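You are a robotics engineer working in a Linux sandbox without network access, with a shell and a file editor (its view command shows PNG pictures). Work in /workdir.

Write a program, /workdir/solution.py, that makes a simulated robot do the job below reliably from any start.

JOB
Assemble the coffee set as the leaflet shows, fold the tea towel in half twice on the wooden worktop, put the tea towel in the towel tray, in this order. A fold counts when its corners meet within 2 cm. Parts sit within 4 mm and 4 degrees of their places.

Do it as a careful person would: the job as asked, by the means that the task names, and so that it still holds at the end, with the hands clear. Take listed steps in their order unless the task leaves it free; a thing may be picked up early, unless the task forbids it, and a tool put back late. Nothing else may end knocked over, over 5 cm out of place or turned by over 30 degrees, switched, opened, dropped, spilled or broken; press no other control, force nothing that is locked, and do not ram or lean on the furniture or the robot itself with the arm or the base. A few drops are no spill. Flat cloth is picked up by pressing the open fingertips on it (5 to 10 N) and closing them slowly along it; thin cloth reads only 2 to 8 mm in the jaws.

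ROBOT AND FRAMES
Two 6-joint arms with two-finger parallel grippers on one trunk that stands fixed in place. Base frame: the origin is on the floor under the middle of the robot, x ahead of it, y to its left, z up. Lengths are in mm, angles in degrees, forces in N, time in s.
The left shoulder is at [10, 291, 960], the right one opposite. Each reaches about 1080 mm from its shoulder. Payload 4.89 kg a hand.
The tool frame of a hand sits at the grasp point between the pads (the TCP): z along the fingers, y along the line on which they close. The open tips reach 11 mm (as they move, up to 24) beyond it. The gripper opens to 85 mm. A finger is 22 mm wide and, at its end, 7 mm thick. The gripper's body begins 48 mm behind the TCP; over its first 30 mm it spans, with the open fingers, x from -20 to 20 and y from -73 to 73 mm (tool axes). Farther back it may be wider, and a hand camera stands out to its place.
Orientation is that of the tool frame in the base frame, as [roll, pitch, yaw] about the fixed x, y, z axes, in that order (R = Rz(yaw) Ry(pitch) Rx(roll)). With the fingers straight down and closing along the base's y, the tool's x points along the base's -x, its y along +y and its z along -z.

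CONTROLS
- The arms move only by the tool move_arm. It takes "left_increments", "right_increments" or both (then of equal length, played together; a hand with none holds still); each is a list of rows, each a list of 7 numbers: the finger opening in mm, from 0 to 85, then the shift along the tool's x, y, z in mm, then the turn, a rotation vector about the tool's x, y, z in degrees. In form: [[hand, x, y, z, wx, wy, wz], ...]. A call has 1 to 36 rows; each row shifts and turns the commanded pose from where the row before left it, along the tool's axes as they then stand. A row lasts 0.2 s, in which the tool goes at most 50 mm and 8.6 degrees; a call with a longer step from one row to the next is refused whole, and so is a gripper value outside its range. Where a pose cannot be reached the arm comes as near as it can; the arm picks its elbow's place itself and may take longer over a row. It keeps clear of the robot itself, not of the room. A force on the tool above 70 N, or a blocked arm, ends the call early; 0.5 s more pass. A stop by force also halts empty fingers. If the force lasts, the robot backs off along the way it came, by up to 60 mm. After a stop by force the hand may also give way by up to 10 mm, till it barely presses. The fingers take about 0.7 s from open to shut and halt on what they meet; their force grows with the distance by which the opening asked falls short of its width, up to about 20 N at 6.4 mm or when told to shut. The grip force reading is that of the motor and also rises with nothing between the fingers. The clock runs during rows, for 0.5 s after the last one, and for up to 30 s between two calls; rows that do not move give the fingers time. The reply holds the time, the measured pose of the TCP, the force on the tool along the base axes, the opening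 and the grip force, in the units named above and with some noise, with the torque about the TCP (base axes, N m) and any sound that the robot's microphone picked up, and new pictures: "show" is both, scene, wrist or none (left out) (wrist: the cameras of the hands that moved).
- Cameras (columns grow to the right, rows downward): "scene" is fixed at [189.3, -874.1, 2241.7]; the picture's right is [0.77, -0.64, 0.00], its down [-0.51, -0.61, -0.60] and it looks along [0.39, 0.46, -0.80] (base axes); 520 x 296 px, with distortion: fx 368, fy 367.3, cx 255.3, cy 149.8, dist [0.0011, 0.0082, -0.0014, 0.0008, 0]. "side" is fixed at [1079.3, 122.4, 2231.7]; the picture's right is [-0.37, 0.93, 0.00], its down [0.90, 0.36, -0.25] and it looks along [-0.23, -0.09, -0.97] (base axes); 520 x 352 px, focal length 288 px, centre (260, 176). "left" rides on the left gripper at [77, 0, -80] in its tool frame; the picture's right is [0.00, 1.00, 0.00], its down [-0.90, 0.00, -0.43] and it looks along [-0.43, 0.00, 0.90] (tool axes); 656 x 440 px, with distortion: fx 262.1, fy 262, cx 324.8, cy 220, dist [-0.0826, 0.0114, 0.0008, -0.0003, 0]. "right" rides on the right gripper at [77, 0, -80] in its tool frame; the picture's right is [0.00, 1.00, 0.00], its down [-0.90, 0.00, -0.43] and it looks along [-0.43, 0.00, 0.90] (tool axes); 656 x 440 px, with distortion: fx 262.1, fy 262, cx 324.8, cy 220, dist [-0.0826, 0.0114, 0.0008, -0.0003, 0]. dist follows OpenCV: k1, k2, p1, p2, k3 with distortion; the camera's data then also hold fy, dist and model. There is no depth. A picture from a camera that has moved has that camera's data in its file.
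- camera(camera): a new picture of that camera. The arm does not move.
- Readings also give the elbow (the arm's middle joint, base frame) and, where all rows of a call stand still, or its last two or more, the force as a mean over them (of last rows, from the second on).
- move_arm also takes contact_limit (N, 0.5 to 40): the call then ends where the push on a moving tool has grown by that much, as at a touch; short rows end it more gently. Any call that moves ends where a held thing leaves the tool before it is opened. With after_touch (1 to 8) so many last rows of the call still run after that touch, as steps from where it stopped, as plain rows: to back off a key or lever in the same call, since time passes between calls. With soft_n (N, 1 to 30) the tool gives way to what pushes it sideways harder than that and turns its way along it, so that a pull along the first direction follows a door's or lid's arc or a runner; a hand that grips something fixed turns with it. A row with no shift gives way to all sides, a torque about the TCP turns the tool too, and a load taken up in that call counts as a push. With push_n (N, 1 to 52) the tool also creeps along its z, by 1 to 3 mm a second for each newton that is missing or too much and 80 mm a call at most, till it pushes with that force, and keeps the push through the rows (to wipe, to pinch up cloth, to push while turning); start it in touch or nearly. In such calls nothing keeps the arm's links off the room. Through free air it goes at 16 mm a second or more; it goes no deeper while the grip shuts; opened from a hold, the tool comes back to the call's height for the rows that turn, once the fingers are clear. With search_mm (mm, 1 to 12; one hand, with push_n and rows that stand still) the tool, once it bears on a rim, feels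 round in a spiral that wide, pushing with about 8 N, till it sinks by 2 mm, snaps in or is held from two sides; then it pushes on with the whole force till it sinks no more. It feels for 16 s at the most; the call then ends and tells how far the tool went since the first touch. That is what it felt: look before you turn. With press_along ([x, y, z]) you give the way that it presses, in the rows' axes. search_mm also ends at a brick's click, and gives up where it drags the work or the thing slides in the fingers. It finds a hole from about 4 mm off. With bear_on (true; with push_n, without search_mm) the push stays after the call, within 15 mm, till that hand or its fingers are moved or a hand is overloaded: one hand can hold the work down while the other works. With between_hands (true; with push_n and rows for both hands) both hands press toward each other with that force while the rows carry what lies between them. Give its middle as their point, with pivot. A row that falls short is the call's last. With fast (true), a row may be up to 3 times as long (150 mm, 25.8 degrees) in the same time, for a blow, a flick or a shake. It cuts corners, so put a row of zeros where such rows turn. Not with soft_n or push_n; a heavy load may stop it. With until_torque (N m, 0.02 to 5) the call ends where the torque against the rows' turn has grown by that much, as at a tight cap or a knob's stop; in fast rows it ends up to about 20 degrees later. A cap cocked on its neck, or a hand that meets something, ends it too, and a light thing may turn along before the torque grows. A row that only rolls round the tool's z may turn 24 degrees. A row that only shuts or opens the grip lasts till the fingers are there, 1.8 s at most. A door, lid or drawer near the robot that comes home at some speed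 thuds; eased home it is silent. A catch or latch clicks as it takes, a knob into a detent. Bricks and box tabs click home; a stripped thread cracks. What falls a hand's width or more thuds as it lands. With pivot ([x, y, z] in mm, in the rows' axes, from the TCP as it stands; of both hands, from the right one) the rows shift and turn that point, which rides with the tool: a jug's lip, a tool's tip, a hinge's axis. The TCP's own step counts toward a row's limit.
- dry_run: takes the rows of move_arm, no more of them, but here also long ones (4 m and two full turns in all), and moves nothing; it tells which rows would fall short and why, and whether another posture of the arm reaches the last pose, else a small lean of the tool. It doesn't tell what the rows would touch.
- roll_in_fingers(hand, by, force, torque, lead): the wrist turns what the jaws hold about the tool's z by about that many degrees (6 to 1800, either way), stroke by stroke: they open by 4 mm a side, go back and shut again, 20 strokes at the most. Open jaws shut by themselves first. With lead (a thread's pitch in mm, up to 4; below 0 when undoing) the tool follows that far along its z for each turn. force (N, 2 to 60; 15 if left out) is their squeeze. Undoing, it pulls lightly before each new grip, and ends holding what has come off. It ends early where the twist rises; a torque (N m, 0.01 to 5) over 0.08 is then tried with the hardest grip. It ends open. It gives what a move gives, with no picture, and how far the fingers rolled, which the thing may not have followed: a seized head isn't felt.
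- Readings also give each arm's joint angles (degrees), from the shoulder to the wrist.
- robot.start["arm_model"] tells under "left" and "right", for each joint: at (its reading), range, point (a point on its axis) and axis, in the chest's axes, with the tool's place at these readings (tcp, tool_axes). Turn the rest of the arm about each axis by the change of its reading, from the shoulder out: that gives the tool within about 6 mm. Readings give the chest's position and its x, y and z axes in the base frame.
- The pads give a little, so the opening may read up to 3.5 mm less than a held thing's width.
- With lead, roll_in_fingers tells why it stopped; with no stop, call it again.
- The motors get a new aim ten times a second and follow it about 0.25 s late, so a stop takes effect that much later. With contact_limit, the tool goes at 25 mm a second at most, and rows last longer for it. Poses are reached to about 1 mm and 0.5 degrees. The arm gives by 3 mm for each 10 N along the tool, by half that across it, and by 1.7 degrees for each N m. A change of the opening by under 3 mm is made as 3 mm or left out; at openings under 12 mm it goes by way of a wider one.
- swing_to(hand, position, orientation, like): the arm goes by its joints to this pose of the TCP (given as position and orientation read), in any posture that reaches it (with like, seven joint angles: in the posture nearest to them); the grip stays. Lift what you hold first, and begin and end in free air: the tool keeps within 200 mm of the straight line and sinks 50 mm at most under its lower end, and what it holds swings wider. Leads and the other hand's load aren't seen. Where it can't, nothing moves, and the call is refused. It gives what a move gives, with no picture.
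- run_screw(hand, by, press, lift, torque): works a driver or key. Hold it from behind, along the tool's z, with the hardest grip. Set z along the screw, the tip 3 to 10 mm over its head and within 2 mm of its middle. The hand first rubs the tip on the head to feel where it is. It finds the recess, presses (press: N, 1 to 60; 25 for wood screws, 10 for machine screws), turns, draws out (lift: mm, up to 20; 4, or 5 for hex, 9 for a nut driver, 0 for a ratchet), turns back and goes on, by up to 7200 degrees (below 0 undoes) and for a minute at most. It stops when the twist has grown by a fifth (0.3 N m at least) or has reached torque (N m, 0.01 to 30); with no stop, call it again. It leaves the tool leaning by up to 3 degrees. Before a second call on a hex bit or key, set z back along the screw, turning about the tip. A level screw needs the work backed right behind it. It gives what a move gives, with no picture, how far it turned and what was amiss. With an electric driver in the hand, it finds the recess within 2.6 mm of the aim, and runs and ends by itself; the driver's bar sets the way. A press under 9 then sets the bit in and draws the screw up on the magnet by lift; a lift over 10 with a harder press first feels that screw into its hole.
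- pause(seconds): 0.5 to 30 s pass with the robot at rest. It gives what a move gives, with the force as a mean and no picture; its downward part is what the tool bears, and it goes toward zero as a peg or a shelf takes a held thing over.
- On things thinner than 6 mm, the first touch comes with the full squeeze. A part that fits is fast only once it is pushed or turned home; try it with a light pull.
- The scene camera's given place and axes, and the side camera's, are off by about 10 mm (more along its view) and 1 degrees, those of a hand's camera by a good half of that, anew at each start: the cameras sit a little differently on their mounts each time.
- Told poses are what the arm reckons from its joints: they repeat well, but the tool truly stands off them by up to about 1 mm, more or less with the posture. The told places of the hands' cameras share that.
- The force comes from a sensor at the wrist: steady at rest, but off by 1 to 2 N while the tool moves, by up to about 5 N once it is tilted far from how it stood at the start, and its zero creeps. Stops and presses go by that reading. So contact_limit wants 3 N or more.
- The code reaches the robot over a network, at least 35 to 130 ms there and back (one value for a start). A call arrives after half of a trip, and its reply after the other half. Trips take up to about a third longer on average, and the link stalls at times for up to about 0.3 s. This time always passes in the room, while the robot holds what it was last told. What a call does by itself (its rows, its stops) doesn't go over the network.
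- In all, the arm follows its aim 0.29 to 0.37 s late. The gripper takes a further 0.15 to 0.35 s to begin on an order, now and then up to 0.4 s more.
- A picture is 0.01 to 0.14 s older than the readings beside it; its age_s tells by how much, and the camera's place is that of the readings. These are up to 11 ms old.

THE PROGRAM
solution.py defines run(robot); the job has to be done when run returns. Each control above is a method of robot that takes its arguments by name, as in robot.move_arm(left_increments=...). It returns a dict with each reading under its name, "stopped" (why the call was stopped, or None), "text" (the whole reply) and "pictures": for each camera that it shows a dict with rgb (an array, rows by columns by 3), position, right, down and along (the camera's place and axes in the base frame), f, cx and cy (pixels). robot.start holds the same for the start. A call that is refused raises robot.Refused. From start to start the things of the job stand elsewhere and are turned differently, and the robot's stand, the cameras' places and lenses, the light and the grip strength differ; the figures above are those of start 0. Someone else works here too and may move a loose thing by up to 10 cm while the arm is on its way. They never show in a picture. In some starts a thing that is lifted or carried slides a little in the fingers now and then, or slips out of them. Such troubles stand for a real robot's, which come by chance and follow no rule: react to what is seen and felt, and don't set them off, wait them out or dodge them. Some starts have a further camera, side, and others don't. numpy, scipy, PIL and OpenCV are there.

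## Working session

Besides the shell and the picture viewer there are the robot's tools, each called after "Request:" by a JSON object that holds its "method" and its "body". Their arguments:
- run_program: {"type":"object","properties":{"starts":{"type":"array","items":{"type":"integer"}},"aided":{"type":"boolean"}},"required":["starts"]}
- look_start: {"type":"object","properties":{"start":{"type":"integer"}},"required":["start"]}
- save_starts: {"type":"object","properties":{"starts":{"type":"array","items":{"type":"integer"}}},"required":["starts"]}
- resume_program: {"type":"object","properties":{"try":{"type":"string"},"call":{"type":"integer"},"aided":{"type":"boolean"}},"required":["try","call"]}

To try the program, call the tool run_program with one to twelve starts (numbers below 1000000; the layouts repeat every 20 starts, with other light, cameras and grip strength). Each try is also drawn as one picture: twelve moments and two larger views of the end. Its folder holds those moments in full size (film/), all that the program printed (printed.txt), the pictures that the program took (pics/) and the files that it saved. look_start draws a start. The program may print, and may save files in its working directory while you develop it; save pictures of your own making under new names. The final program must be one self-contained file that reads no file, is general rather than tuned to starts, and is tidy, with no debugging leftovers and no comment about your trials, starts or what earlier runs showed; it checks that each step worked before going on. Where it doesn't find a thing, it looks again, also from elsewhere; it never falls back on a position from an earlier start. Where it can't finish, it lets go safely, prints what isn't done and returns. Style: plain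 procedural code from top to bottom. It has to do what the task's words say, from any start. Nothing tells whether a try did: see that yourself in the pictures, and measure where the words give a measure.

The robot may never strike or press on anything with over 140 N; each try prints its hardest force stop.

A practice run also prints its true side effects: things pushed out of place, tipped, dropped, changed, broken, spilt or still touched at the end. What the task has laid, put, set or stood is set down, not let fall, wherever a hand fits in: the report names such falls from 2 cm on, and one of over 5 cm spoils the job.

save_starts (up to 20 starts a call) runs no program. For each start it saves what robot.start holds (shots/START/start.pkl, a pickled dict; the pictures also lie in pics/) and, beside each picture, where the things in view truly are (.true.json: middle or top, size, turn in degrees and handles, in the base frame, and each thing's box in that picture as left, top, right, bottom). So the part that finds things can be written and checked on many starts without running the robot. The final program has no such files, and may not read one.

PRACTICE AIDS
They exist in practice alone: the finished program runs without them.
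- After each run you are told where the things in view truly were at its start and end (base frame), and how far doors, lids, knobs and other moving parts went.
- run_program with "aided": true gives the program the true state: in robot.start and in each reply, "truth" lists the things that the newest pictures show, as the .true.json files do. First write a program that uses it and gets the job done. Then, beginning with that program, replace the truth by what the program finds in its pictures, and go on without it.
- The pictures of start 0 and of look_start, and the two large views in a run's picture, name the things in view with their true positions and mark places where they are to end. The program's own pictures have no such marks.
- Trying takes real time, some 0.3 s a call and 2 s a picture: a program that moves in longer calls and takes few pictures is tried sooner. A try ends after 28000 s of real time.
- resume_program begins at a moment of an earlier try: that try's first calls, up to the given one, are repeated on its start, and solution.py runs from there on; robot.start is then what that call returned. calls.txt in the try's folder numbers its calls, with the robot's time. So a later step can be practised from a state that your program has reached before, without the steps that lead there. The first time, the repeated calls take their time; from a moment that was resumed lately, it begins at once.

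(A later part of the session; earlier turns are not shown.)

```bash
cd /workdir; ls; cat src/a_head.py; cat src/e_towel.py
```

```text
asm1.py
body.py
cand_065.py
cl.sh
crop.py
fallback_053.py
fl.sh
lib0.py
lib1.py
main.py
mk.sh
mont.py
pics
runs
shots
show.sh
solution.py
src
src_027
src_031
src_bak_1410
start0
tmp
vis1.py
"""Assembles the coffee set, folds the tea towel in half twice and lays it in the towel tray.

A pose is [x, y, z, lean_x, lean_y, spin]: the point between the shut fingertips (mm, base frame), how far the
fingers lean from straight down toward +x and +y, and their turn about the vertical (degrees).
"""
import itertools

import cv2
import numpy as np
from scipy import ndimage
from scipy.optimize import least_squares
from scipy.spatial.transform import Rotation

TABLE = 910.0                       # height of the worktop
HANDS = ('left', 'right')
SIDE = {'left': 1, 'right': -1}
DOWN = np.diag([-1.0, 1.0, -1.0])   # tool axes with the fingers straight down
TIP = 24.0                          # the shut fingertips lie this far beyond the TCP
CAMERA = np.array([77.0, 0.0, -80.0 - TIP])
REACH = 805.0                       # the most that stretch() may be

# The parts in the leaflet's order. width and opening: of the grip; hold: height of the fingertips over the
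# part's foot; seat: height of its foot over the worktop once in place; sure: score at which it counts as seen.
PARTS = {
    'tasting glass': dict(radius=29, height=70, width=57, opening=80, hold=38, seat=8.3, ring='big ring', sure=0.42),
    'filter saucer': dict(radius=40, height=18, width=79.5, opening=85, hold=4, seat=72, ring='big ring', sure=0.58),
    'filter chamber': dict(radius=26, height=52, width=51.5, opening=74, hold=26, seat=79.7, ring='big ring', sure=0.55),
    'filter press': dict(radius=22, height=41, width=12, opening=36, hold=31, seat=82.3, ring='big ring', sure=0.62),
    'filter lid': dict(radius=28, height=27, width=16, opening=38, hold=16, seat=125.4, ring='big ring', sure=0.68),
    'milk pot': dict(radius=19, height=44, width=37, opening=58, hold=14, seat=8, ring='small ring', sure=0.62),
}
LID_PLATE = 8.5                     # the lid's height without its knob
HIGH_HOLD = 29                      # the milk pot's hold where the hand cannot lean away from the lid
RINGS = ('big ring', 'small ring')
RING_SPACING = 79.0

TOWEL = (301.0, 403.0)              # the open towel, front to back and side to side
STACK = (147.0, 198.0)              # the same once it is folded twice
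TRAY = (250.0, 300.0)               # the tray's rim, side to side and front to back
THINNEST = 0.7                      # the jaws read more than this with cloth in them
OVERHANG = 30                       # how far the near hem is drawn over the front edge
END_OVERHANG = 23                   # the same for the folded towel's four corners
QUARTER_TURN = -93                  # the hand's turn that sets the open end along that edge, as the cloth lags
TAKEN_UP = 46                       # the cloth that the pinch and the crease take up in the first fold
OFF_CENTRE = 12                     # how far toward its four corners the folded towel's open end is clamped
ASIDE = 3                           # how far the first fold sets the top layer to the right

# How far each hand reaches over in the second fold: the hems draw back when let go, the pinched crease unrolls.
SIDE_OVER = {'left': -14, 'right': 13}

# The second fold's arc: the share of the way gone and the height of the hands there.
ARC = ((0, 0.03, 0.25, 0.45, 0.55, 0.65, 0.8, 0.92, 1), (0, 14, 111, 195, 205, 176, 100, 34, 0))

# The ways of the fingertips that hold the folded towel, as distance ahead, height and forward lean: up from the
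# worktop's front edge, and down about the tray's middle.
WAY_UP = ((-2, 3, 76), (-3, 25, 68), (10, 80, 48), (45, 150, 30), (90, 235, 30))
WAY_DOWN = ((130, 235, 30), (56, 125, 30), (-17, 50, 30), (-45, 20, 30), (-75, 20, 30))

# A picture is read in four tones: brightness, blue against red, green against both, and the blue tone less what
# overexposure adds to it.
LIGHT, BLUE, GREEN, PALE = 0, 1, 2, 3
FAINT = (0.05, 0.025, 0.012)        # slope per mm of each tone below which an edge counts for little

# The level circles that each thing shows: tone, +1 where the tone falls outward, radius, height over its foot.
CIRCLES = {
    'tasting glass': [(BLUE, 1, 29.5, 70), (BLUE, -1, 25.5, 70), (BLUE, 1, 24.5, 10), (GREEN, 1, 29.5, 68)],
    'filter saucer': [(BLUE, 1, 40.5, 18), (LIGHT, 1, 26, 9), (LIGHT, -1, 29, 9)],
    'filter chamber': [(BLUE, 1, 26.5, 52), (LIGHT, -1, 23, 52)],
    'filter press': [(BLUE, 1, 22.5, 5), (BLUE, 1, 6, 41)],
    'filter lid': [(BLUE, 1, 28, 8), (LIGHT, -1, 8.5, 22)],
    'milk pot': [(BLUE, 1, 19.5, 44), (LIGHT, -1, 15, 42)],
    'big ring': [(GREEN, 1, 36.5, 11), (GREEN, -1, 27, 10)],
    'small ring': [(GREEN, 1, 26, 10), (GREEN, -1, 17, 10)],
}
PRESS_KNOB = [(LIGHT, 1, 6, 41)]    # all that shows of the press inside the chamber

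# Viewpoints over the worktop: the camera's x, y and z, then the hand's tilt and spin.
SURVEY = {
    'left': [(640, 480, 1270, 0, 0), (760, 560, 1230, 0, -75), (620, 300, 1220, 12, 0), (760, 300, 1230, 0, 75),
             (680, 330, 1270, 0, -30)],
    'right': [(640, -400, 1270, 0, 0), (740, -490, 1230, 0, 75), (620, -280, 1220, 12, 0), (740, -170, 1230, 0, -75),
              (640, -100, 1270, 0, 0)],
}
PARKED = {'left': (450, 450, 1150, 0, 0, 0), 'right': (450, -450, 1150, 0, 0, 0)}

now = {}      # the robot, its newest readings and the openings last asked for
known = {}    # what has been seen: camera corrections, the worktop's bounds and the foot of each thing


# ---------------------------------------------------------------- finding the tea towel and the tray

def outline(views, low, high, z):
    """The corners of the largest pale or red-striped patch in an area: near right, far right, far left, near left."""
    P = plane(low, high, 1, z)
    light, blue, green = (np.nan_to_num(mosaic(views, P, tone, 0)) for tone in (LIGHT, PALE, GREEN))
    pale = (blue > 0.19) & (green < 0.06) & ((light > -0.15) | (P[..., 0] > known['edge'] + 4))
    mask = ndimage.binary_closing(np.pad(pale | (green < -0.09), 9, 'edge'), np.ones((9, 1)))
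    points = P[largest(ndimage.binary_opening(mask, np.ones((5, 5)))[9:-9, 9:-9])]
    corners = []
    for way in ((-1, -1, 0), (1, -1, 0), (1, 1, 0), (-1, 1, 0)):
        tip = points[(points @ way).argmax()]
        dx, dy, _ = ((tip - points) * way).T
        filled = [((across < 19.5) & (np.abs(along - 17.5) < 10)).sum() / 20 for across, along in ((dx, dy), (dy, dx))]
        corners.append(tip + way * (vec(*filled, 0) - 19.5))
    return np.array(corners)


def largest(mask):
    patches = ndimage.label(mask)[0]
    return patches == np.bincount(patches[mask], minlength=1).argmax()


def sides(corners):
    """The lengths of an outline's right, far, left and near side."""
    return norm(np.roll(corners, -1, 0) - corners)


def depths(corners):
    """How far the far corners lie from the hem that overhangs the front edge."""
    return corners[1:3, 0] - known['edge'] + OVERHANG


def see_towel(middle, z):
    """Holds both cameras over the towel, which shows its full length, and returns the corners of its outline."""
    x, y = np.clip(middle[0] - TOWEL[0] / 2, known['edge'], 680), middle[1]
    for back, aside, height in ((0, 160, 310), (40, 200, 350), (-20, 135, 290)):
        goals = {hand: reachable(hand, viewpoint(x - back, y + aside * SIDE[hand], TABLE + height, 0, 0)) for hand in HANDS}
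        move({hand: [shifted(pose(hand), z=max(TABLE + 100 - pose(hand)[2], 0)), goals[hand]] for hand in HANDS},
             grip=85, rest=2, show='wrist')
        corners = outline([view(hand) for hand in HANDS], (known['edge'] - 45, y - 330), (known['leaflet'] - 10, y + 330), TABLE + z)
        if np.abs(sides(corners)[1::2] - TOWEL[1]).max() < 22:
            return corners
        y = np.clip(corners[:, 1].mean(), y - 60, y + 60)
    raise RuntimeError('the tea towel was not found lying flat')


def look_down(point, height):
    """The left camera's view of a point on the worktop from about this height."""
    move({'left': reachable('left', viewpoint(point[0] - height / 4, point[1], TABLE + height, 0, 0))}, grip=85, rest=2, show='wrist')
    return view('left')


def see_stack(middle, size):
    """Returns the corners of the twice folded towel about this middle, seen from two sides to tell it from glare."""
    for aside, height in ((78, 290), (105, 340), (55, 270)):
        views = [look_down(middle + (0, y, 0), height) for y in (aside, -aside)]
        corners = outline(views, middle - 190, middle + 190, TABLE + 8)
        if np.abs(sides(corners) - np.tile(size, 2)).max() < 33:
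            return corners
        middle = corners.mean(0)
    raise RuntimeError('the tea towel was not found folded twice')


def find_tray(views):
    """Looks for the green tray and notes the middle of its rim and its turn."""
    P = plane((known['edge'] - 60, 0), (known['edge'] + 600, 900), 2, TABLE + 30)
    green = ndimage.binary_fill_holes(np.nan_to_num(mosaic(views, P, GREEN, 0.25)) > 0.16)
    middle, size, turn = cv2.minAreaRect(np.float32(P[largest(ndimage.binary_opening(green, np.ones((9, 9))))][:, :2]))
    found = norm(np.sort(size) - TRAY) < 30
    if found:
        known['tray'], known['tray turn'] = vec(*middle, TABLE), (turn + 45) % 90 - 45
    return found


def see_tray():
    for x, y, height in ((0, 0, 360), (-40, -70, 390), (-40, 70, 390)):
        if find_tray([look_down(known['tray'] + (x, y, 0), height)]):
            return
    raise RuntimeError('the towel tray was not found')


# ---------------------------------------------------------------- handling the tea towel

def press(hands, opening, force):
    for _ in range(4):
        stay(hands, [opening] * 4, push_n=force)
        if all(now[hand + '_force'][2] > force - 3 for hand in hands):
            break


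def pinch(hands, opening, anchor=(0, 0, 0)):
    """Presses the open fingertips on the cloth and closes them along it; the finger toward anchor stays put."""
    press(hands, opening, 8)
    grips = np.r_[np.linspace(opening, 0, 7)[1:], 0, 0, 0, 0]
    paths = {}
    for hand in hands:
        p = pose(hand)
        paths[hand] = np.array([shifted(p, *vec(*anchor) * (opening - grip) / 2 + axes(p)[:, 0] * 0.15 * (-1) ** k)
                                for k, grip in enumerate(grips)])
    play(paths, grips, push_n=8)
    return has_cloth(hands)


def has_cloth(hands):
    return all(width(hand) > THINNEST for hand in hands)


def carry(paths, inward=0):
    """Carries the cloth along the paths; where a hand loses it on the first half, takes it back, so much further in."""
    if play(paths) and has_cloth(paths):
        return True
    row = norm(paths['left'][:, :3] - pose('left')[:3]).argmin()
    late = row > len(paths['left']) / 2
    move({hand: path[row:] if late else shifted(path[row::-1], inward, 0, 0.7 * inward) for hand, path in paths.items()}, step=20)
    return late


def raise_hands(hands, height):
    move({hand: shifted(pose(hand), z=height) for hand in hands}, step=20)


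def leaning(hand, point, spin, toward):
    """The pose of the fingertips at a point, leaning toward that side (+1 is left) as far as reach and room need."""
    for lean in range(0, 36, 2):
        p = vec(*point, 0, toward * lean, spin) + vec(0, 0, 11 * np.sin(np.radians(lean)), 0, 0, 0)
        if stretch(hand, shifted(p, z=30)) < REACH - 5 and clearance(p[None], hull(36), obstacles())[0] > 12:
            break
    return p


def slide_to_edge(near, z):
    """Slides the towel, z high, by its near corners till that hem hangs over the front edge, clear of the board."""
    right = min(max(-110, known['big ring'][1] + 130, known['small ring'][1] + 80), near[0, 1])
    near = {'right': near[0], 'left': near[1]}
    spots = {hand: vec(max(x, known['edge']) + 30, y - 30 * SIDE[hand], TABLE + 2 + z, 0, 0, 90 * SIDE[hand])
             for hand, (x, y, _) in near.items()}
    move({hand: [reachable(hand, shifted(spots[hand], z=170)), spots[hand]] for hand in HANDS}, grip=0, step=30)
    press(HANDS, 0, 6)
    move({hand: shifted(pose(hand), known['edge'] - OVERHANG - near[hand][0], right - near['right'][1]) for hand in HANDS},
         step=12, push_n=6)
    raise_hands(HANDS, 70)
    return see_towel(vec(0, right + TOWEL[1] / 2), z)


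def fold_forward(corners):
    """Brings the far hem to the near one with both hands."""
    far = {'right': corners[1], 'left': corners[2]}
    along = (corners[2] - corners[1]) / norm(corners[2] - corners[1])
    across = np.cross((0, 0, 1), along) * (TOWEL[0] - TAKEN_UP)
    grips = {hand: leaning(hand, (*far[hand][:2] - (2.5, 16 * SIDE[hand]), TABLE + 1), 90 * SIDE[hand], -SIDE[hand])
             for hand in HANDS}
    move({hand: [shifted(grips[hand], -40, 0, 50), shifted(grips[hand], z=3)] for hand in HANDS}, grip=36, step=25)
    s = np.linspace(0.04, 0.98, 22)[:, None]
    arc = np.c_[(across - ASIDE * along) * (1 - np.cos(np.pi * s)) / 2 + (7 + 105 * np.sin(np.pi * s)) * (0, 0, 1), s * (35, 0, 0)]
    upright = np.maximum(2 * s - 1, 0) * (0, 0, 0, 1, 1, 0)
    over = pinch(HANDS, 36) and carry({hand: grips[hand] * (1 - upright) + arc for hand in HANDS})
    stay(HANDS, [20 if over else 36])
    move({hand: [shifted(pose(hand), -25 * over, 0, 15), shifted(pose(hand), -60, 0, 100)] for hand in HANDS}, step=12)
    return see_towel(vec(0, corners[:, 1].mean()), 7 if over else 2)


def take_hems(hand, hem, layers):
    """Closes a hand's level fingers on the overhanging hems, anew until all layers are pressed flat."""
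    move({hand: shifted(hem, *-45 * axes(hem)[:, 2])}, grip=34 + 8 * layers)
    move({hand: hem}, step=10, contact_limit=6)
    for _ in range(4):
        stay([hand], [18 + 2 * layers, 0])
        if width(hand) < layers + 2:
            break
    return width(hand) > 0.8 + 0.55 * layers


def take_crease(crease):
    for _ in range(2):
        move({'left': [shifted(crease, z=26), shifted(crease, z=4)]}, grip=24, step=15)
        if pinch(['left'], 24, anchor=(-1, 0, 0)):
            return True
        crease = shifted(crease, -4)
    return False


def fold_sideways(corners, skew):
    """Brings the left end to the right one: the right hand takes both hems where they overhang, the left the crease."""
    left, middle = corners[3, 1], corners[:, 1].mean()
    hem = vec(known['edge'] - 2, left - 14, TABLE + 3, 88, 0, 90)
    while stretch('right', hem) > REACH and hem[4] < 30:
        hem[3:] = np.r_[88 * heading(hem[4] * 0.8 + 2)[:2], 90 + hem[4] * 0.8 + 2]
    crease = vec(corners[2, 0] - 2, corners[2, 1] - 13, TABLE + 1, 0, 0, -90)
    move({'left': [shifted(pose('left'), y=60), shifted(crease, z=106)],
          'right': [vec(known['edge'] - 70, left - 300, TABLE + 150, 30, 0, -20), shifted(hem, -70, -150, 90)]}, grip=46)
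    over = take_hems('right', hem, 2) and take_crease(crease)
    if over:
        start = {'right': pose('right'), 'left': np.r_[pose('left')[:2], crease[2:]]}
        goal = {hand: (p[0] + skew, 2 * middle - p[1] - SIDE_OVER[hand]) for hand, p in start.items()}
        end = {'right': vec(*goal['right'], TABLE + 22, 78, 0, -90),
               'left': leaning('left', (*goal['left'], TABLE + 14), 90, -1)}
        s = np.linspace(0.02, 1, 34)[:, None]
        way = (1 - np.cos(np.pi * s)) / 4 + s / 2
        lift = np.interp(way, *ARC) * vec(0, 0, 1, 0, 0, 0)
        share = np.c_[way, way, way, s, s, s]
        over = carry({hand: start[hand] + (end[hand] - start[hand]) * share + lift for hand in HANDS}, inward=60)
    stay(['left'], [26])
    raise_hands(['left'], 110)
    stay(['right'], [18])
    move({'right': shifted(pose('right'), -50)}, step=8)
    move({'right': [vec(known['edge'] - 125, -250, TABLE + 120, 30, 0, 0), vec(*PARKED['right'])]})
    return over


def slide_stack(corners, x, y=0, turn=0):
    """Slides the folded towel under the open fingertips by x and y, then turns it; returns its new middle."""
    middle = corners.mean(0)
    p = posed((*middle[:2], TABLE + 8), 0, -turn / 2)
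    move({'left': [shifted(p, z=70), p]}, grip=70, step=25)
    press(['left'], 70, 5)
    p = shifted(pose('left'), x, y)
    move({'left': [p, p + vec(0, 0, 0, 0, 0, turn)]}, step=6, push_n=5)
    raise_hands(['left'], 80)
    return middle + (x, y, 0)


def fold_towel():
    """Folds the towel in half twice at the front edge; returns the corners of the folded towel."""
    near = see_towel(known['towel'], 2)[[0, 3]]
    for _ in range(3):
        corners = slide_to_edge(near, 2)
        if depths(corners).max() < TOWEL[0] + 7:
            break
        near = corners[1:3] - (TOWEL[0], 0, 0)
    else:
        raise RuntimeError('the tea towel could not be slid to the edge')
    skew = corners[1, 0] - corners[2, 0] + 7
    for _ in range(3):
        corners = fold_forward(corners)
        if depths(corners).min() < TOWEL[0] - 40:
            break
    require(np.abs(depths(corners) - TOWEL[0] / 2).max() < 20, 'the first fold did not come out')
    for attempt in range(3):
        if attempt:
            corners = slide_to_edge(see_towel(corners.mean(0), 7)[1:3] - (TOWEL[0] / 2 + 5, 0, 0), 7)
        if fold_sideways(corners, skew):
            return see_stack(vec(known['edge'] + 60, corners[0, 1] + TOWEL[1] / 4, TABLE), STACK)
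    raise RuntimeError('the second fold was not made')


def lay_in_tray(y):
    """Clamps the folded towel's four overhanging edges at this y, lifts it and lays it down along the tray.

    Returns None once it is laid down, or else about where it was lost.
    """
    turn = known['tray turn']
    up = [vec(known['edge'] + x, y, TABLE + z, lean, 0, -90) for x, z, lean in WAY_UP]
    down = [np.r_[known['tray'] + x * heading(turn) + OFF_CENTRE * heading(turn + 90) + (0, 0, z), lean * heading(turn)[:2], turn - 90]
            for x, z, lean in WAY_DOWN]
    move({'left': [vec(known['edge'] - 70, y + 200, TABLE + 150, 30, 0, -20), shifted(up[0], -70, 60, 90)]})
    if not take_hems('left', up[0], 4):
        stay(['left'], [30])
        move({'left': [shifted(up[0], -50), shifted(up[0], -70, 60, 90), shifted(up[-1], -100)]}, step=15)
        return vec(known['edge'] + 70, y, TABLE)
    if move({'left': up[1:] + down[:2]}, step=14):
        move({'left': down[2:]}, step=5, contact_limit=5)
        lost = None
    else:
        lost = vec(max(pose('left')[0], known['edge'] + 70), pose('left')[1], TABLE)
        release('left')
    stay(['left'], [18])
    p = pose('left')
    move({'left': [shifted(p, *-26 * axes(p)[:, 2]), shifted(p, -30, 0, 130)]}, step=8)
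    return lost


def is_in_tray():
    """Whether the folded towel lies within the rim, with the tray's green showing to its right and left."""
    corners, turn = see_stack(known['tray'], STACK[::-1]), known['tray turn']
    within = np.abs((corners - known['tray']) @ np.c_[heading(turn + 90), heading(turn)]) < vec(*TRAY) / 2 + 10
    beside = np.linspace(corners[::3], corners[1:3], 12) + vec((0, -18, 0), (0, 18, 0))
    return within.all() and (mosaic([view('left')], beside, GREEN) > 0.1).mean() > 0.4


def put_towel_away(corners):
    """Turns the folded towel's open end toward the robot, draws it over the front edge and takes it to the tray."""
    middle = slide_stack(corners, known['edge'] + 135 - corners[:, 0].mean(), 30, turn=QUARTER_TURN)
    for further in (0, 5, 9, 12):
        see_tray()
        corners = see_stack(middle, STACK[::-1])
        near = max(corners[3, 0], corners[2, 0] - STACK[1] - 8)
        slide_stack(corners, known['edge'] - END_OVERHANG - further - near)
        middle = lay_in_tray(corners[::3, 1].mean() + OFF_CENTRE)
        if middle is None:
            break
    require(middle is None and is_in_tray(), 'the tea towel could not be laid in the tray')
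```

```bash
cd /workdir; cat src/z_run.py; cat src/b_move.py; ls runs/070_start2331 runs/070_start2331/*/ | head -80; cat runs/070_start2331/printed.txt | tail -60
```

```text
# ---------------------------------------------------------------- the job

def run(robot):
    now.clear()
    now.update(robot.start, robot=robot, left_asked=85, right_asked=85)
    known.clear()
    known.update(left=np.zeros(6), right=np.zeros(6))
    left_to_do = ['assemble the coffee set', 'fold the tea towel', 'put the tea towel in the tray']
    try:
        first_look()
        assemble()
        left_to_do.pop(0)
        travel(vec(known['edge'], -300, TABLE + 200, 0, 0, 0), hull(85), obstacles())
        corners = fold_towel()
        left_to_do.pop(0)
        put_towel_away(corners)
    except (RuntimeError, robot.Refused) as failure:
        print(f'Not done: {", ".join(left_to_do)} ({failure}).')
        for hand in HANDS:
            release(hand)
        move({hand: shifted(pose(hand), z=max(TABLE + 180 - pose(hand)[2], 0)) for hand in HANDS}, step=15)
    move({hand: vec(*PARKED[hand]) for hand in HANDS})
# ---------------------------------------------------------------- poses and moves

def vec(*values):
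    return np.array(values, float)


def norm(a):
    return np.linalg.norm(a, axis=-1)


def heading(angle):
    return vec(np.cos(np.radians(angle)), np.sin(np.radians(angle)), 0)


def posed(point, tilt=0, spin=0):
    """The pose whose fingers lean by tilt away from the side that the camera is on."""
    return np.r_[point, tilt * heading(spin)[:2], spin]


def shifted(p, x=0, y=0, z=0):
    return p + vec(x, y, z, 0, 0, 0)


def axes(poses):
    """The tool axes (as columns) of one pose or of many."""
    lean = Rotation.from_rotvec(poses[..., [4, 3, 5]] * (1, -1, 0), degrees=True)
    spin = Rotation.from_rotvec(poses[..., 3:] * (0, 0, 1), degrees=True)
    return (lean * spin).as_matrix() @ DOWN


def pose(hand):
    R = Rotation.from_euler('xyz', now[hand + '_orientation'], degrees=True).as_matrix()
    level = max(norm(R[:2, 2]), 1e-9)
    lean = R[:2, 2] / level * np.degrees(np.arctan2(level, -R[2, 2]))
    rest = DOWN @ axes(vec(0, 0, 0, *lean, 0)).T @ R @ DOWN
    return np.r_[now[hand + '_position'] + TIP * R[:, 2], lean, np.degrees(np.arctan2(rest[1, 0], rest[0, 0]))]


def width(hand):
    return now[hand + '_grip_width']


def stretch(hand, poses):
    """The distance that the upper arm and the forearm have to span for these poses."""
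    z = axes(poses)[..., 2]
    wrist = poses[..., :3] - (242 + TIP) * z - (60, 420 * SIDE[hand], 960)
    turn = np.arctan2(wrist[..., 1], wrist[..., 0]) + SIDE[hand] * np.arcsin(134 / norm(wrist[..., :2]))
    out = np.stack([np.cos(turn), np.sin(turn), 0 * turn], -1)
    link = np.cross(z, np.cross((0, 0, 1), out))
    joint = wrist - 100 * link / norm(link)[..., None]
    return np.hypot((joint * out).sum(-1), joint[..., 2])


def reachable(hand, p):
    """The pose p, drawn back toward the robot as far as the hand's reach needs."""
    while stretch(hand, p) > REACH and p[0] > 400:
        p = shifted(p, -5)
    return p


def play(paths, grips=None, **options):
    """Plays one pose and opening a row for each hand; tells whether all rows ran and the hands got there."""
    count = len(next(iter(paths.values())))
    openings = {h: np.broadcast_to(now[h + '_asked'] if grips is None else grips, count) for h in paths}
    for first in range(0, count, 36):
        rows = {}
        for hand, path in paths.items():
            chain = np.vstack([pose(hand), path[first:first + 36]])
            R = axes(chain)
            tcp = chain[:, :3] - TIP * R[:, :, 2]
            shifts = np.einsum('ni,nij->nj', np.diff(tcp, axis=0), R[:-1])
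            turns = Rotation.from_matrix(R[:-1].transpose(0, 2, 1) @ R[1:]).as_rotvec(degrees=True)
            rows[hand + '_increments'] = np.c_[openings[hand][first:first + 36], shifts, turns].tolist()
            now[hand + '_asked'] = rows[hand + '_increments'][-1][0]
        last = first + 36 >= count
        now.update(now['robot'].move_arm(**rows, **(options if last else {**options, 'show': 'none'})))
        short = max(norm(pose(hand)[:3] - path[:first + 36][-1][:3]) for hand, path in paths.items())
        if now['stopped'] or short > (6 if last else 10) and 'push_n' not in options:
            return False
    return True


def move(ways, grip=None, step=40, rest=0, **options):
    """Moves the hands in step through their poses, at most step mm a row, then rests for so many rows."""
    chains = {hand: np.vstack([pose(hand), way]) for hand, way in ways.items()}
    legs = [np.abs(np.diff(chain, axis=0)) for chain in chains.values()]
    rows = np.max([np.maximum(norm(d[:, :3]) / step, (norm(d[:, 3:5]) + d[:, 5]) / 7.5) for d in legs], axis=0)
    clock = np.r_[0, np.cumsum(rows + 1e-6)]
    ticks = np.r_[np.linspace(0, clock[-1], int(np.ceil(clock[-1])) + 1)[1:], [clock[-1]] * rest]
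    paths = {hand: np.stack([np.interp(ticks, clock, c) for c in chain.T], 1) for hand, chain in chains.items()}
    return play(paths, grip, **options)


def stay(hands, grips, **options):
    return play({hand: np.tile(pose(hand), (len(grips), 1)) for hand in hands}, grips, **options)


def release(hand):
    """Lowers what a hand still holds till it touches, and lets it go."""
    if THINNEST < width(hand) and now[hand + '_asked'] < width(hand) - 0.5:
        move({hand: np.r_[pose(hand)[:2], TABLE + 4, pose(hand)[3:]]}, step=5, contact_limit=4)
        stay([hand], [min(width(hand) + 14, 85)])


def require(worked, failure):
    if not worked:
        raise RuntimeError(failure)


# ---------------------------------------------------------------- keeping clear of things

def finger_end(opening):
    """Where the fingers end along the tool's z, from the shut fingertips."""
    return np.interp(opening, (20, 36, 58, 72, 85), (0, -1.5, -5, -8.5, -13))


def hull(opening):
    """Points on the gripper, its camera and the box at its back, in tool axes from the shut fingertips."""
    end, half = finger_end(opening), opening / 2
    boxes = [((-11, 11), (half, half + 8), (end - 20, end)), ((-13, 13), (half, half + 18), (end - 40, end - 20)),
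             ((-18, 18), (half, min(73, half + 33)), (-72, end - 40)),
             ((-20, 20), (0, min(73, half + 38)), (-102, -72)), ((40, 102), (0, 35), (-144, -90)),
             ((-55, -38), (0, 18), (-146, -104))]
    points = [np.array(list(itertools.product(*[np.linspace(*span, 4) for span in box]))) for box in boxes]
    points += [[44 * heading(a) + (0, 0, z) for a in range(0, 181, 22)] for z in (-102, -134, -174)]
    points = np.vstack(points)
    return np.vstack([points, points * (1, -1, 1)])


def obstacles(but=None):
    """The board and the parts as upright cylinders: x, y, radius and the height of the top."""
    big, small = (known[ring] for ring in RINGS)
    things = [(*(big + (small - big) * k)[:2], 50, TABLE + 13) for k in (-0.1, 0.45, 0.95)]
    for name, part in PARTS.items():
        if name != but and name in known:
            x, y, z = known[name]
            if name == 'filter lid':
                things += [(x, y, part['radius'], z + LID_PLATE), (x, y, part['width'] / 2, z + part['height'])]
            else:
                things.append((x, y, part['radius'], z + part['height']))
    return things


def spread(poses, points):
    return poses[:, None, :3] + points @ axes(poses).transpose(0, 2, 1)


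def clearance(poses, points, things):
    """For each pose, how near the points come to the things (below 0 inside them) or to the leaflet, which leans back."""
    P = spread(poses, points)
    gap = 0.8 * (known['leaflet'] + 0.6 * (P[..., 2] - TABLE) - P[..., 0])
    for x, y, radius, top in things:
        out, up = norm(P[..., :2] - (x, y)) - radius, P[..., 2] - top
        gap = np.minimum(gap, np.where((out > 0) & (up > 0), np.hypot(out, up), np.maximum(out, up)))
    return gap.min(1)


def lowest(poses, points, things, beside, above):
    """For each pose, the least height at which the points pass everything by these margins."""
    P = spread(poses, points)
    floor = np.maximum(TABLE + above, TABLE + (P[..., 0] + beside - known['leaflet']) / 0.6)
    for x, y, radius, top in things:
        floor = np.where(norm(P[..., :2] - (x, y)) < radius + beside, np.maximum(floor, top + above), floor)
    return poses[:, 2] + (floor - P[..., 2]).max(1)


def travel(goal, points, things, margin=22, **options):
    """Takes the right hand to the goal, or as low over it as is clear, by the shortest clear way within reach."""
    start = pose('right')
    vias = [goal] + [end + np.r_[radius * heading(a), 0, 0, 0] for end in (start, goal) for radius in (90, 180)
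                     for a in range(0, 360, 45)]
    best = None
    for via in vias:
        way = np.vstack([np.linspace(a, b, 2 + int(max(norm((b - a)[:2]) / 12, abs(b - a)[5] / 6)))
                         for a, b in ((start, via), (via, goal))])
        gone = np.r_[0, np.cumsum(norm(np.diff(way[:, :2], axis=0)) + np.abs(np.diff(way[:, 5])))]
        beside = np.minimum(margin, 3 + 0.2 * np.minimum(gone, gone[-1] - gone))
        floor = lowest(way, points, things, beside[:, None], margin)
        z = (floor - 2 * np.maximum(np.abs(gone - gone[:, None]) - 12, 0)).max(1)
        z = np.maximum(z, np.interp(gone, gone[[0, -1]], (start[2], goal[2])))
        way[:, 2] = np.minimum(np.maximum.accumulate(z), np.maximum.accumulate(z[::-1])[::-1])
        way = np.vstack([way, shifted(goal, z=max(floor[-1] - goal[2], 0))])
        beyond = max(stretch('right', way).max() - max(REACH + 5, stretch('right', start)), 0)
        cost = gone[-1] + 3 * way[:, 2].max() + 1000 * beyond
        if best is None or cost < best[0]:
            best = (cost, way)
        if via is goal and beyond == 0:
            break
    return move({'right': best[1]}, **options)


runs/070_start2331:
calls.txt
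film
film.png
log.txt
pics
printed.txt
shots.pkl
solution.py

runs/070_start2331/film/:
00_0s.png
01_29s.png
02_47s.png
03_64s.png
04_84s.png
05_101s.png
06_132s.png
07_158s.png
08_193s.png
09_234s.png
10_277s.png
11_326s.png

runs/070_start2331/pics/:
000_left.json
000_left.png
000_right.json
000_right.png
000_scene.json
000_scene.png
000_side.json
000_side.png
001_left.json
001_left.png
001_right.json
001_right.png
002_left.json
002_left.png
002_right.json
002_right.png
004_left.json
004_left.png
004_right.json
004_right.png
005_left.json
005_left.png
005_right.json
005_right.png
007_left.json
007_left.png
007_right.json
007_right.png
010_right.json
010_right.png
015_right.json
015_right.png
022_right.json
022_right.png
023_right.json
023_right.png
029_right.json
029_right.png
035_right.json
035_right.png
036_right.json
036_right.png
042_right.json
042_right.png
048_right.json
048_right.png
050_right.json
050_right.png
055_right.json
055_right.png
063_right.json
063_right.png
064_right.json
064_right.png
069_right.json
```

```bash
cd /workdir; cat runs/070_start2331/log.txt | cut -c1-220 | tail -70; cat tmp/rect.py; cat src/dbg2.py; cat src/dbg.py; ls runs/070_start2331/pics | grep png | tr '\n' ' '
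```

```text
  18.5 # find_board -> True cpu 0.8 
  18.5 # find_leaflet -> 999.00 cpu 0.0 [1096.0, -337.0, 1043.0]
  28.7 # plan_grip tasting glass 38 -> [38,8,0,0] cpu 0.5 
  35.9   play pick tasting glass True None ('right', '[ 919.8 -198.5  943.7    8.3   -0.1    0.1]', 'to', '[ 919.7 -198.5  943.2    8.     0.     0. ]', 'F', [0.1, 0.0, 0.0], 'w', 80.4)
  38.1 # pick tasting glass -> [8,0] cpu 0.9 ('err [-2.   1.5] z[910.0, 980.0] tilt 0', 57.1)
  41.3 # set_down tasting glass -> [ 807. -344.  952.    8.    0.    0.] cpu 0.0 in hand [ 3.5 -0.9 33.1] held [ 5.7  0.  33.3] tilt 1 w 57.1
  41.3 # board_in_place tasting glass -> True cpu 0.0 
  44.1 # touch_down -> -0.31 cpu 0.0 
  49.8 # is_seated [D] tasting glass -> True cpu 0.1 seen [0.5 1.5 0. ] true [1.1 1.4] z[918.0, 988.0] tilt 0
  49.8 # put tasting glass -> True cpu 0.1 
  49.8 # plan_grip filter saucer 4 -> [4,0,0,0] cpu 0.4 
  55.8   play pick filter saucer True None ('right', '[ 702.5 -494.1  903.    -0.3   -0.1    0.2]', 'to', '[ 702.  -494.   902.9    0.     0.     0. ]', 'F', [-0.6, 0.0, 0.3], 'w', 85.2)
  57.8 # pick filter saucer -> [0,0] cpu 0.8 ('err [-1.  1.] z[910.0, 929.0] tilt 1', 80.1)
  61.6 # set_down filter saucer -> [ 806.3 -344.   975.7    0.     0.     0. ] cpu 0.0 in hand [-0.6 -0.6 -6.3] held [ 0.3  0.  -6.3] tilt 1 w 80.1
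  61.6 # board_in_place filter saucer -> True cpu 0.0 
  62.8 # touch_down -> 0.10 cpu 0.0 
  67.7 # is_seated [D] filter saucer -> True cpu 0.0 seen [-0.5  1.   0. ] true [0.1 0.4] z[982.0, 1000.0] tilt 0
  67.7 # put filter saucer -> True cpu 0.1 
  67.7 # plan_grip filter chamber 26 -> [26,0,0,0] cpu 0.4 
  74.7   play pick filter chamber True None ('right', '[ 834.5 -168.2  932.    -0.1   -0.1    0.1]', 'to', '[ 834. -168.  932.    0.    0.    0.]', 'F', [0.0, 0.4, 0.0], 'w', 74.5)
  77.2 # pick filter chamber -> [0,0] cpu 0.6 ('err [-1.  1.] z[910.0, 962.0] tilt 0', 51.7)
  80.7 # set_down filter chamber -> [ 806.4 -344.  1011.8    0.     0.     0. ] cpu 0.0 in hand [-0.6 -1.2 22. ] held [ 0.4  0.  22.1] tilt 0 w 51.7
  80.7 # board_in_place filter chamber -> True cpu 0.0 
  83.8 # touch_down -> -0.20 cpu 0.0 
  89.3 # is_seated [D] filter chamber -> True cpu 0.0 seen [-0.5  1.   0. ] true [0.1 0.4] z[989.0, 1041.0] tilt 0
  89.3 # put filter chamber -> True cpu 0.1 
  89.3 # plan_grip filter press 31 -> [31,0,0,0] cpu 0.4 
  95.6   play pick filter press True None ('right', '[ 744.7 -212.8  940.9    0.1    0.2    0.3]', 'to', '[ 744.5 -213.   941.     0.     0.     0. ]', 'F', [0.1, 0.6, 0.2], 'w', 35.5)
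  97.4 # pick filter press -> [0,0] cpu 0.6 ('err [-0.5  1. ] z[910.0, 951.0] tilt 0', 12.1)
 101.0 # set_down filter press -> [ 806.3 -344.  1023.4    0.     0.     0. ] cpu 0.0 in hand [-0.3 -0.4 30.6] held [ 0.3 -0.  31.1] tilt 0 w 12.1
 101.0 # board_in_place filter press -> True cpu 0.0 
 105.6 # touch_down -> 0.10 cpu 0.0 
 112.4 # is_seated [D] filter press -> True cpu 0.0 seen [-0.5  1.   0. ] true [-0.9  0.4] z[992.0, 1033.0] tilt 0
 112.4 # put filter press -> True cpu 0.1 
 112.4 # plan_grip filter lid 16 -> [16,0,0,0] cpu 0.3 
 118.8   play pick filter lid True None ('right', '[ 910.4 -495.3  926.2    0.     0.3   -0.1]', 'to', '[ 910.5 -495.5  926.     0.     0.     0. ]', 'F', [-0.4, 0.5, -0.1], 'w', 38.4)
 120.4 # pick filter lid -> [0,0] cpu 0.4 ('err [-0.5  0.5] z[910.0, 937.0] tilt 0', 16.0)
 124.2 # set_down filter lid -> [ 806.  -344.  1051.6    0.     0.     0. ] cpu 0.0 in hand [-0.5 -0.9 15.9] held [-0.  -0.  16.2] tilt 1 w 16.0
 124.2 # board_in_place filter lid -> True cpu 0.0 
 126.5 # touch_down -> 0.20 cpu 0.0 
 132.2 # is_seated [D] filter lid -> True cpu 0.0 seen [-0.5  1.5  0. ] true [-0.9  1.4] z[1035.0, 1063.0] tilt 0
 132.2 # put filter lid -> True cpu 0.1 
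 132.2 # plan_grip milk pot 14 -> [14,10,90,-10] cpu 0.5 
 140.7   play pick milk pot True None ('right', '[ 918.3 -384.6  922.1   -0.3   10.    90.2]', 'to', '[ 918.5 -384.7  922.4    0.    10.    90. ]', 'F', [0.6, 0.4, -0.1], 'w', 58.5)
 142.9 # pick milk pot -> [10,-10] cpu 0.6 ('err [0.5 1. ] z[910.0, 954.0] tilt 0', 36.4)
 148.9 # set_down milk pot -> [ 728.7 -329.   930.4    9.8   -1.7  -10. ] cpu 0.0 in hand [ 2.1 -1.  12. ] held [ 2.3 -0.  12.2] tilt 0 w 36.4
 148.9 # board_in_place milk pot -> True cpu 0.0 
 151.7 # touch_down -> -0.19 cpu 0.0 
 157.6 # is_seated [D] milk pot -> True cpu 0.0 seen [-1.   1.5  0. ] true [-1.3  0.3] z[918.0, 962.0] tilt 0
 157.6 # put milk pot -> True cpu 0.1 
 162.4 # see_towel -> (761,-101) (989,-96) (989,298) (771,299) cpu 0.2 TRUE (762,-104,1) (1063,-107,1) (1072,296,1) (771,298,1)
 177.7 # see_towel -> (611,-106) (895,-105) (894,295) (609,291) cpu 0.2 TRUE (611,-113,-24) (897,-108,1) (895,295,1) (606,289,-23)
 192.9 # pinch [left,right] 36 -> True cpu 0.0 [2.0, 1.5]
 198.1 # carry -> True cpu 0.0 
 207.0 # see_towel -> (611,-106) (751,-104) (752,299) (614,290) cpu 0.2 TRUE c0(-13,-112,-8) c1(+32,+2,15) c3(-10,289,1) c2-c3(+29,+0,7) top 22 MAX 32
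 218.4   play take_hems right True None ('right', '[622.5 276.  913.2  88.1   0.3  90.1]', 'to', '[622. 276. 913.  88.   0.  90.]', 'F', [2.7, 7.2, 3.0], 'w', 50.3)
 220.8 # take_hems right -> False cpu 0.0 (1.5, '')
 233.7 # fold_sideways -> False cpu 0.1 
 237.4 # see_towel -> (611,-105) (750,-103) (752,299) (614,290) cpu 0.2 TRUE c0(-13,-112,-8) c1(+30,+2,16) c3(-10,289,1) c2-c3(+29,+0,6) top 22 MAX 30
 249.9 # see_towel -> (609,-112) (749,-108) (750,295) (612,285) cpu 0.2 TRUE c0(-15,-117,-9) c1(+30,+2,16) c3(-12,285,1) c2-c3(+29,-1,6) top 22 MAX 30
 261.4   play take_hems right True None ('right', '[623.2 271.8 912.9  88.2   0.3  89.9]', 'to', '[622.  271.1 913.   88.    0.   90. ]', 'F', [3.0, 7.2, 3.0], 'w', 50.3)
 263.8 # take_hems right -> False cpu 0.0 (1.5, '')
 276.7 # fold_sideways -> False cpu 0.1 
 280.5 # see_towel -> (610,-110) (749,-108) (750,295) (611,285) cpu 0.2 TRUE c0(-14,-117,-9) c1(+32,+2,14) c3(-12,285,1) c2-c3(+29,-1,6) top 22 MAX 32
 294.5 # see_towel -> (609,-113) (749,-110) (750,294) (612,284) cpu 0.2 TRUE c0(-15,-118,-9) c1(+34,+2,13) c3(-13,284,0) c2-c3(+30,-1,6) top 21 MAX 34
 305.9   play take_hems right True None ('right', '[622.4 270.7 913.   88.   -0.   90.2]', 'to', '[622.  270.5 913.   88.    0.   90. ]', 'F', [3.9, 6.1, 3.4], 'w', 50.0)
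 308.0 # take_hems right -> False cpu 0.0 (1.5, '')
 321.1 # fold_sideways -> False cpu 0.1 
 321.1 # PRINT Not done: fold the tea towel, put the tea towel in the tray (the second fold was not made).
 325.5 # over
import sys,pickle,glob; sys.path.insert(0,'/workdir')
import main as m, numpy as np, cv2
which=int(sys.argv[2]) if len(sys.argv)>2 else -1
tiles=[]
for f in sorted(glob.glob(f'runs/{sys.argv[1]}_*/shots.pkl')):
    D=pickle.load(open(f,'rb')); m.known.update(D['known'])
    s=[s for s in D['shots'] if s['tag'].startswith('see_stack')][which]
    m.now.update(pictures={s['hand']:s['pic']}); m.now[s['hand']+'_grip_width']=s['w']
    v=m.view(s['hand']); c=np.array(s['truth']['tea towel']['centre'])
    P=m.plane(c[:2]-(135,100),c[:2]+(125,100),0.5,m.TABLE+14)
    rgb=np.ascontiguousarray(cv2.remap(s['pic']['rgb'],m.project(v,P),None,cv2.INTER_CUBIC)[::-1,::-1])
    cv2.putText(rgb,f.split('start')[1].split('/')[0],(150,18),0,0.6,(255,255,0),2); cv2.line(rgb,(5,8),(45,8),(255,255,0),2)
    tiles.append(rgb)
while len(tiles)%4: tiles.append(tiles[0]*0)
cv2.imwrite('tmp/a.png',np.vstack([np.hstack(tiles[i:i+4]) for i in range(0,len(tiles),4)])[...,::-1])


def tow(*a):
    if 'tea towel' not in TRUE: return ''
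    t = TRUE['tea towel']; c = np.array(t['own_corners']); E = TRUE['wooden worktop']['top'][0]-315 if 0 else known['edge']
    d = {f'{a}{b}': np.linalg.norm((c[a]-c[b])[:2]) for a, b in [(0,1),(3,2),(0,3),(1,2),(0,2),(1,3)]}
    f = lambda a, b: '(%+d,%+d,%d)' % (*(c[a]-c[b])[:2], c[a][2]-910)
    if d['01'] > 200 and d['03'] > 300: return 'TRUE ' + ' '.join('(%d,%d,%d)' % tuple(k-(0, 0, 910)) for k in c)
    if d['03'] > 300: rel = 'c1%s c3(%d,%d,%d) c2-c3%s' % (f(1,0), c[3][0]-E, c[3][1], c[3][2]-910, f(2,3))
    else: rel = ' '.join('c%d%s' % (k, f(k,0)) for k in (1, 2, 3))
    return 'TRUE c0(%d,%d,%d) ' % (c[0][0]-E, c[0][1], c[0][2]-910) + rel + ' top %d MAX %.0f' % (t['top_z']-910, max(d.values()) if d['03'] < 300 else max(d['01'], d['32']))
def peek(tag, hand='left'):
    now.update({k: v for k, v in now['robot'].camera(camera='scene').items() if k == 'truth'}); absorb(); log('# peek', tag, tow())
for _n in ('see_towel', 'see_stack'): traced(_n, 0, tow)
traced('take_hems', 1, lambda h, *a: (width(h), tow() if h == 'left' else ''))
_stay = stay
def stay(hands, grips, **o):
    r = _stay(hands, grips, **o)
    if TAG[-1].startswith('take_hems') and width(hands[0]) > 4: log('# thick', hands, width(hands[0]))
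    return r
traced('pinch', 2, lambda h, *a: [width(k) for k in h])
for _n in ('fold_sideways', 'carry'): traced(_n, 0)
traced('is_in_tray', 0, lambda: (TRUE['towel tray']['centre'], TRUE['tea towel']['centre']) if TRUE else '')
traced('see_tray', 0, lambda: (str(known['tray']), '%.1f' % known['tray turn'], TRUE.get('towel tray', {}).get('centre'), TRUE.get('towel tray', {}).get('yaw')))


# ======== debugging wrapper (not part of the final program)
import builtins, os, pickle, re, time, traceback
np.set_printoptions(precision=1, suppress=True, linewidth=220)
TRUE = {}; SHOTS = []; TAG = ['']
def log(*a):
    with open('log.txt', 'a') as f: builtins.print('%6.1f' % now.get('t', 0), *a, file=f)
def start_no():
    m = re.search(r'start(\d+)', os.getcwd()); return int(m.group(1)) if m else -1
def absorb():
    for t in now.get('truth') or []: TRUE[t['name']] = t
def short(x):
    if isinstance(x, dict): return 'D'
    if isinstance(x, (list, tuple)): return '[' + ','.join(short(k) for k in x[:6]) + ']'
    if isinstance(x, np.ndarray): return (str(x) if x.shape != (4, 3) else ' '.join('(%d,%d)' % tuple(k[:2]) for k in x)) if x.size <= 12 else 'A'
    if isinstance(x, (float, np.floating)): return '%.2f' % x
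    return str(x)
def traced(name, args=2, after=None):
    f = globals()[name]
    def g(*a, **k):
        TAG.append(name + ' ' + ' '.join(x for x in a if isinstance(x, str))); t = time.process_time()
        try: r = f(*a, **k)
        finally: TAG.pop()
        log('#', name, *[short(x) for x in a[:args]], '->', short(r), 'cpu %.1f' % (time.process_time()-t), after(*a) if after else '')
        return r
    globals()[name] = g
_play = play
def play(paths, grips=None, **o):
    r = _play(paths, grips, **o); absorb()
    if (not r or 'contact_limit' in o) and not TAG[-1].startswith('touch'): log('  play', TAG[-1], r, now['stopped'], *[(h, str(pose(h)), 'to', str(paths[h][-1]), 'F', now[h+'_force'], 'w', width(h)) for h in paths])
    return r
_view = view
def view(hand):
    v = _view(hand)
    SHOTS.append(dict(tag=TAG[-1], hand=hand, pic=dict(now['pictures'][hand]), pose=pose(hand), truth=dict(TRUE), w=width(hand), t=now['t']))
    return v
def err(name):
    if name not in TRUE or name not in known: return ''
    t = TRUE[name]; return 'err %s z%s tilt %s' % (known[name][:2]-t['centre'][:2], t['foot_top_z'], t['tilt'])
def inhand(name, *a):
    if name not in TRUE: return ''
    p = pose('right'); t = TRUE[name]
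    return 'in hand %s held %s tilt %s w %s' % ((vec(*t['centre'])-(0, 0, PARTS[name]['height']/2)-p[:3])@axes(p), a[3], t['tilt'], width('right'))
def off(views, name):
    s = 'seen %s ' % (known[name]-seat_of(name))
    if name in TRUE:
        b = TRUE['serving board']; c = vec(*b['centre'])+heading(b['yaw'])*(45.5 if name == 'milk pot' else -33.5)
        s += 'true %s z%s tilt %s' % ((TRUE[name]['centre']-c)[:2], TRUE[name]['foot_top_z'], TRUE[name]['tilt'])
    return s
traced('calibrate', 0, lambda *a: (str(known['left']), str(known['right'])))
traced('find_front_edge', 0, lambda *a: TRUE.get('wooden worktop', {}).get('top'))
traced('find_leaflet', 0, lambda *a: TRUE.get('coffee set leaflet', {}).get('centre'))
traced('find_board', 0); traced('find_part', 2, lambda v, n: err(n)); traced('look_again', 1); traced('survey', 0)
traced('plan_grip'); traced('pick', 1, lambda n, l: (err(n), width('right'))); traced('set_down', 1, inhand)
traced('touch_down', 0); traced('board_in_place', 1); traced('is_seated', 2, off); traced('put', 1)
_run = run
def run(robot):
    try: _run(robot)
    except Exception: log('# crash', traceback.format_exc())
    log('# over')
    pickle.dump(dict(shots=SHOTS, known=known), open('shots.pkl', 'wb'))
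def print(*a): log('# PRINT', *a)
000_left.png 000_right.png 000_scene.png 000_side.png 001_left.png 001_right.png 002_left.png 002_right.png 004_left.png 004_right.png 005_left.png 005_right.png 007_left.png 007_right.png 010_right.png 015_right.png 022_right.png 023_right.png 029_right.png 035_right.png 036_right.png 042_right.png 048_right.png 050_right.png 055_right.png 063_right.png 064_right.png 069_right.png 075_right.png 077_right.png 082_right.png 088_right.png 091_left.png 091_right.png 097_left.png 097_right.png 106_left.png 106_right.png 119_left.png 119_right.png 125_left.png 125_right.png 137_left.png 137_right.png 143_left.png 143_right.png 
```

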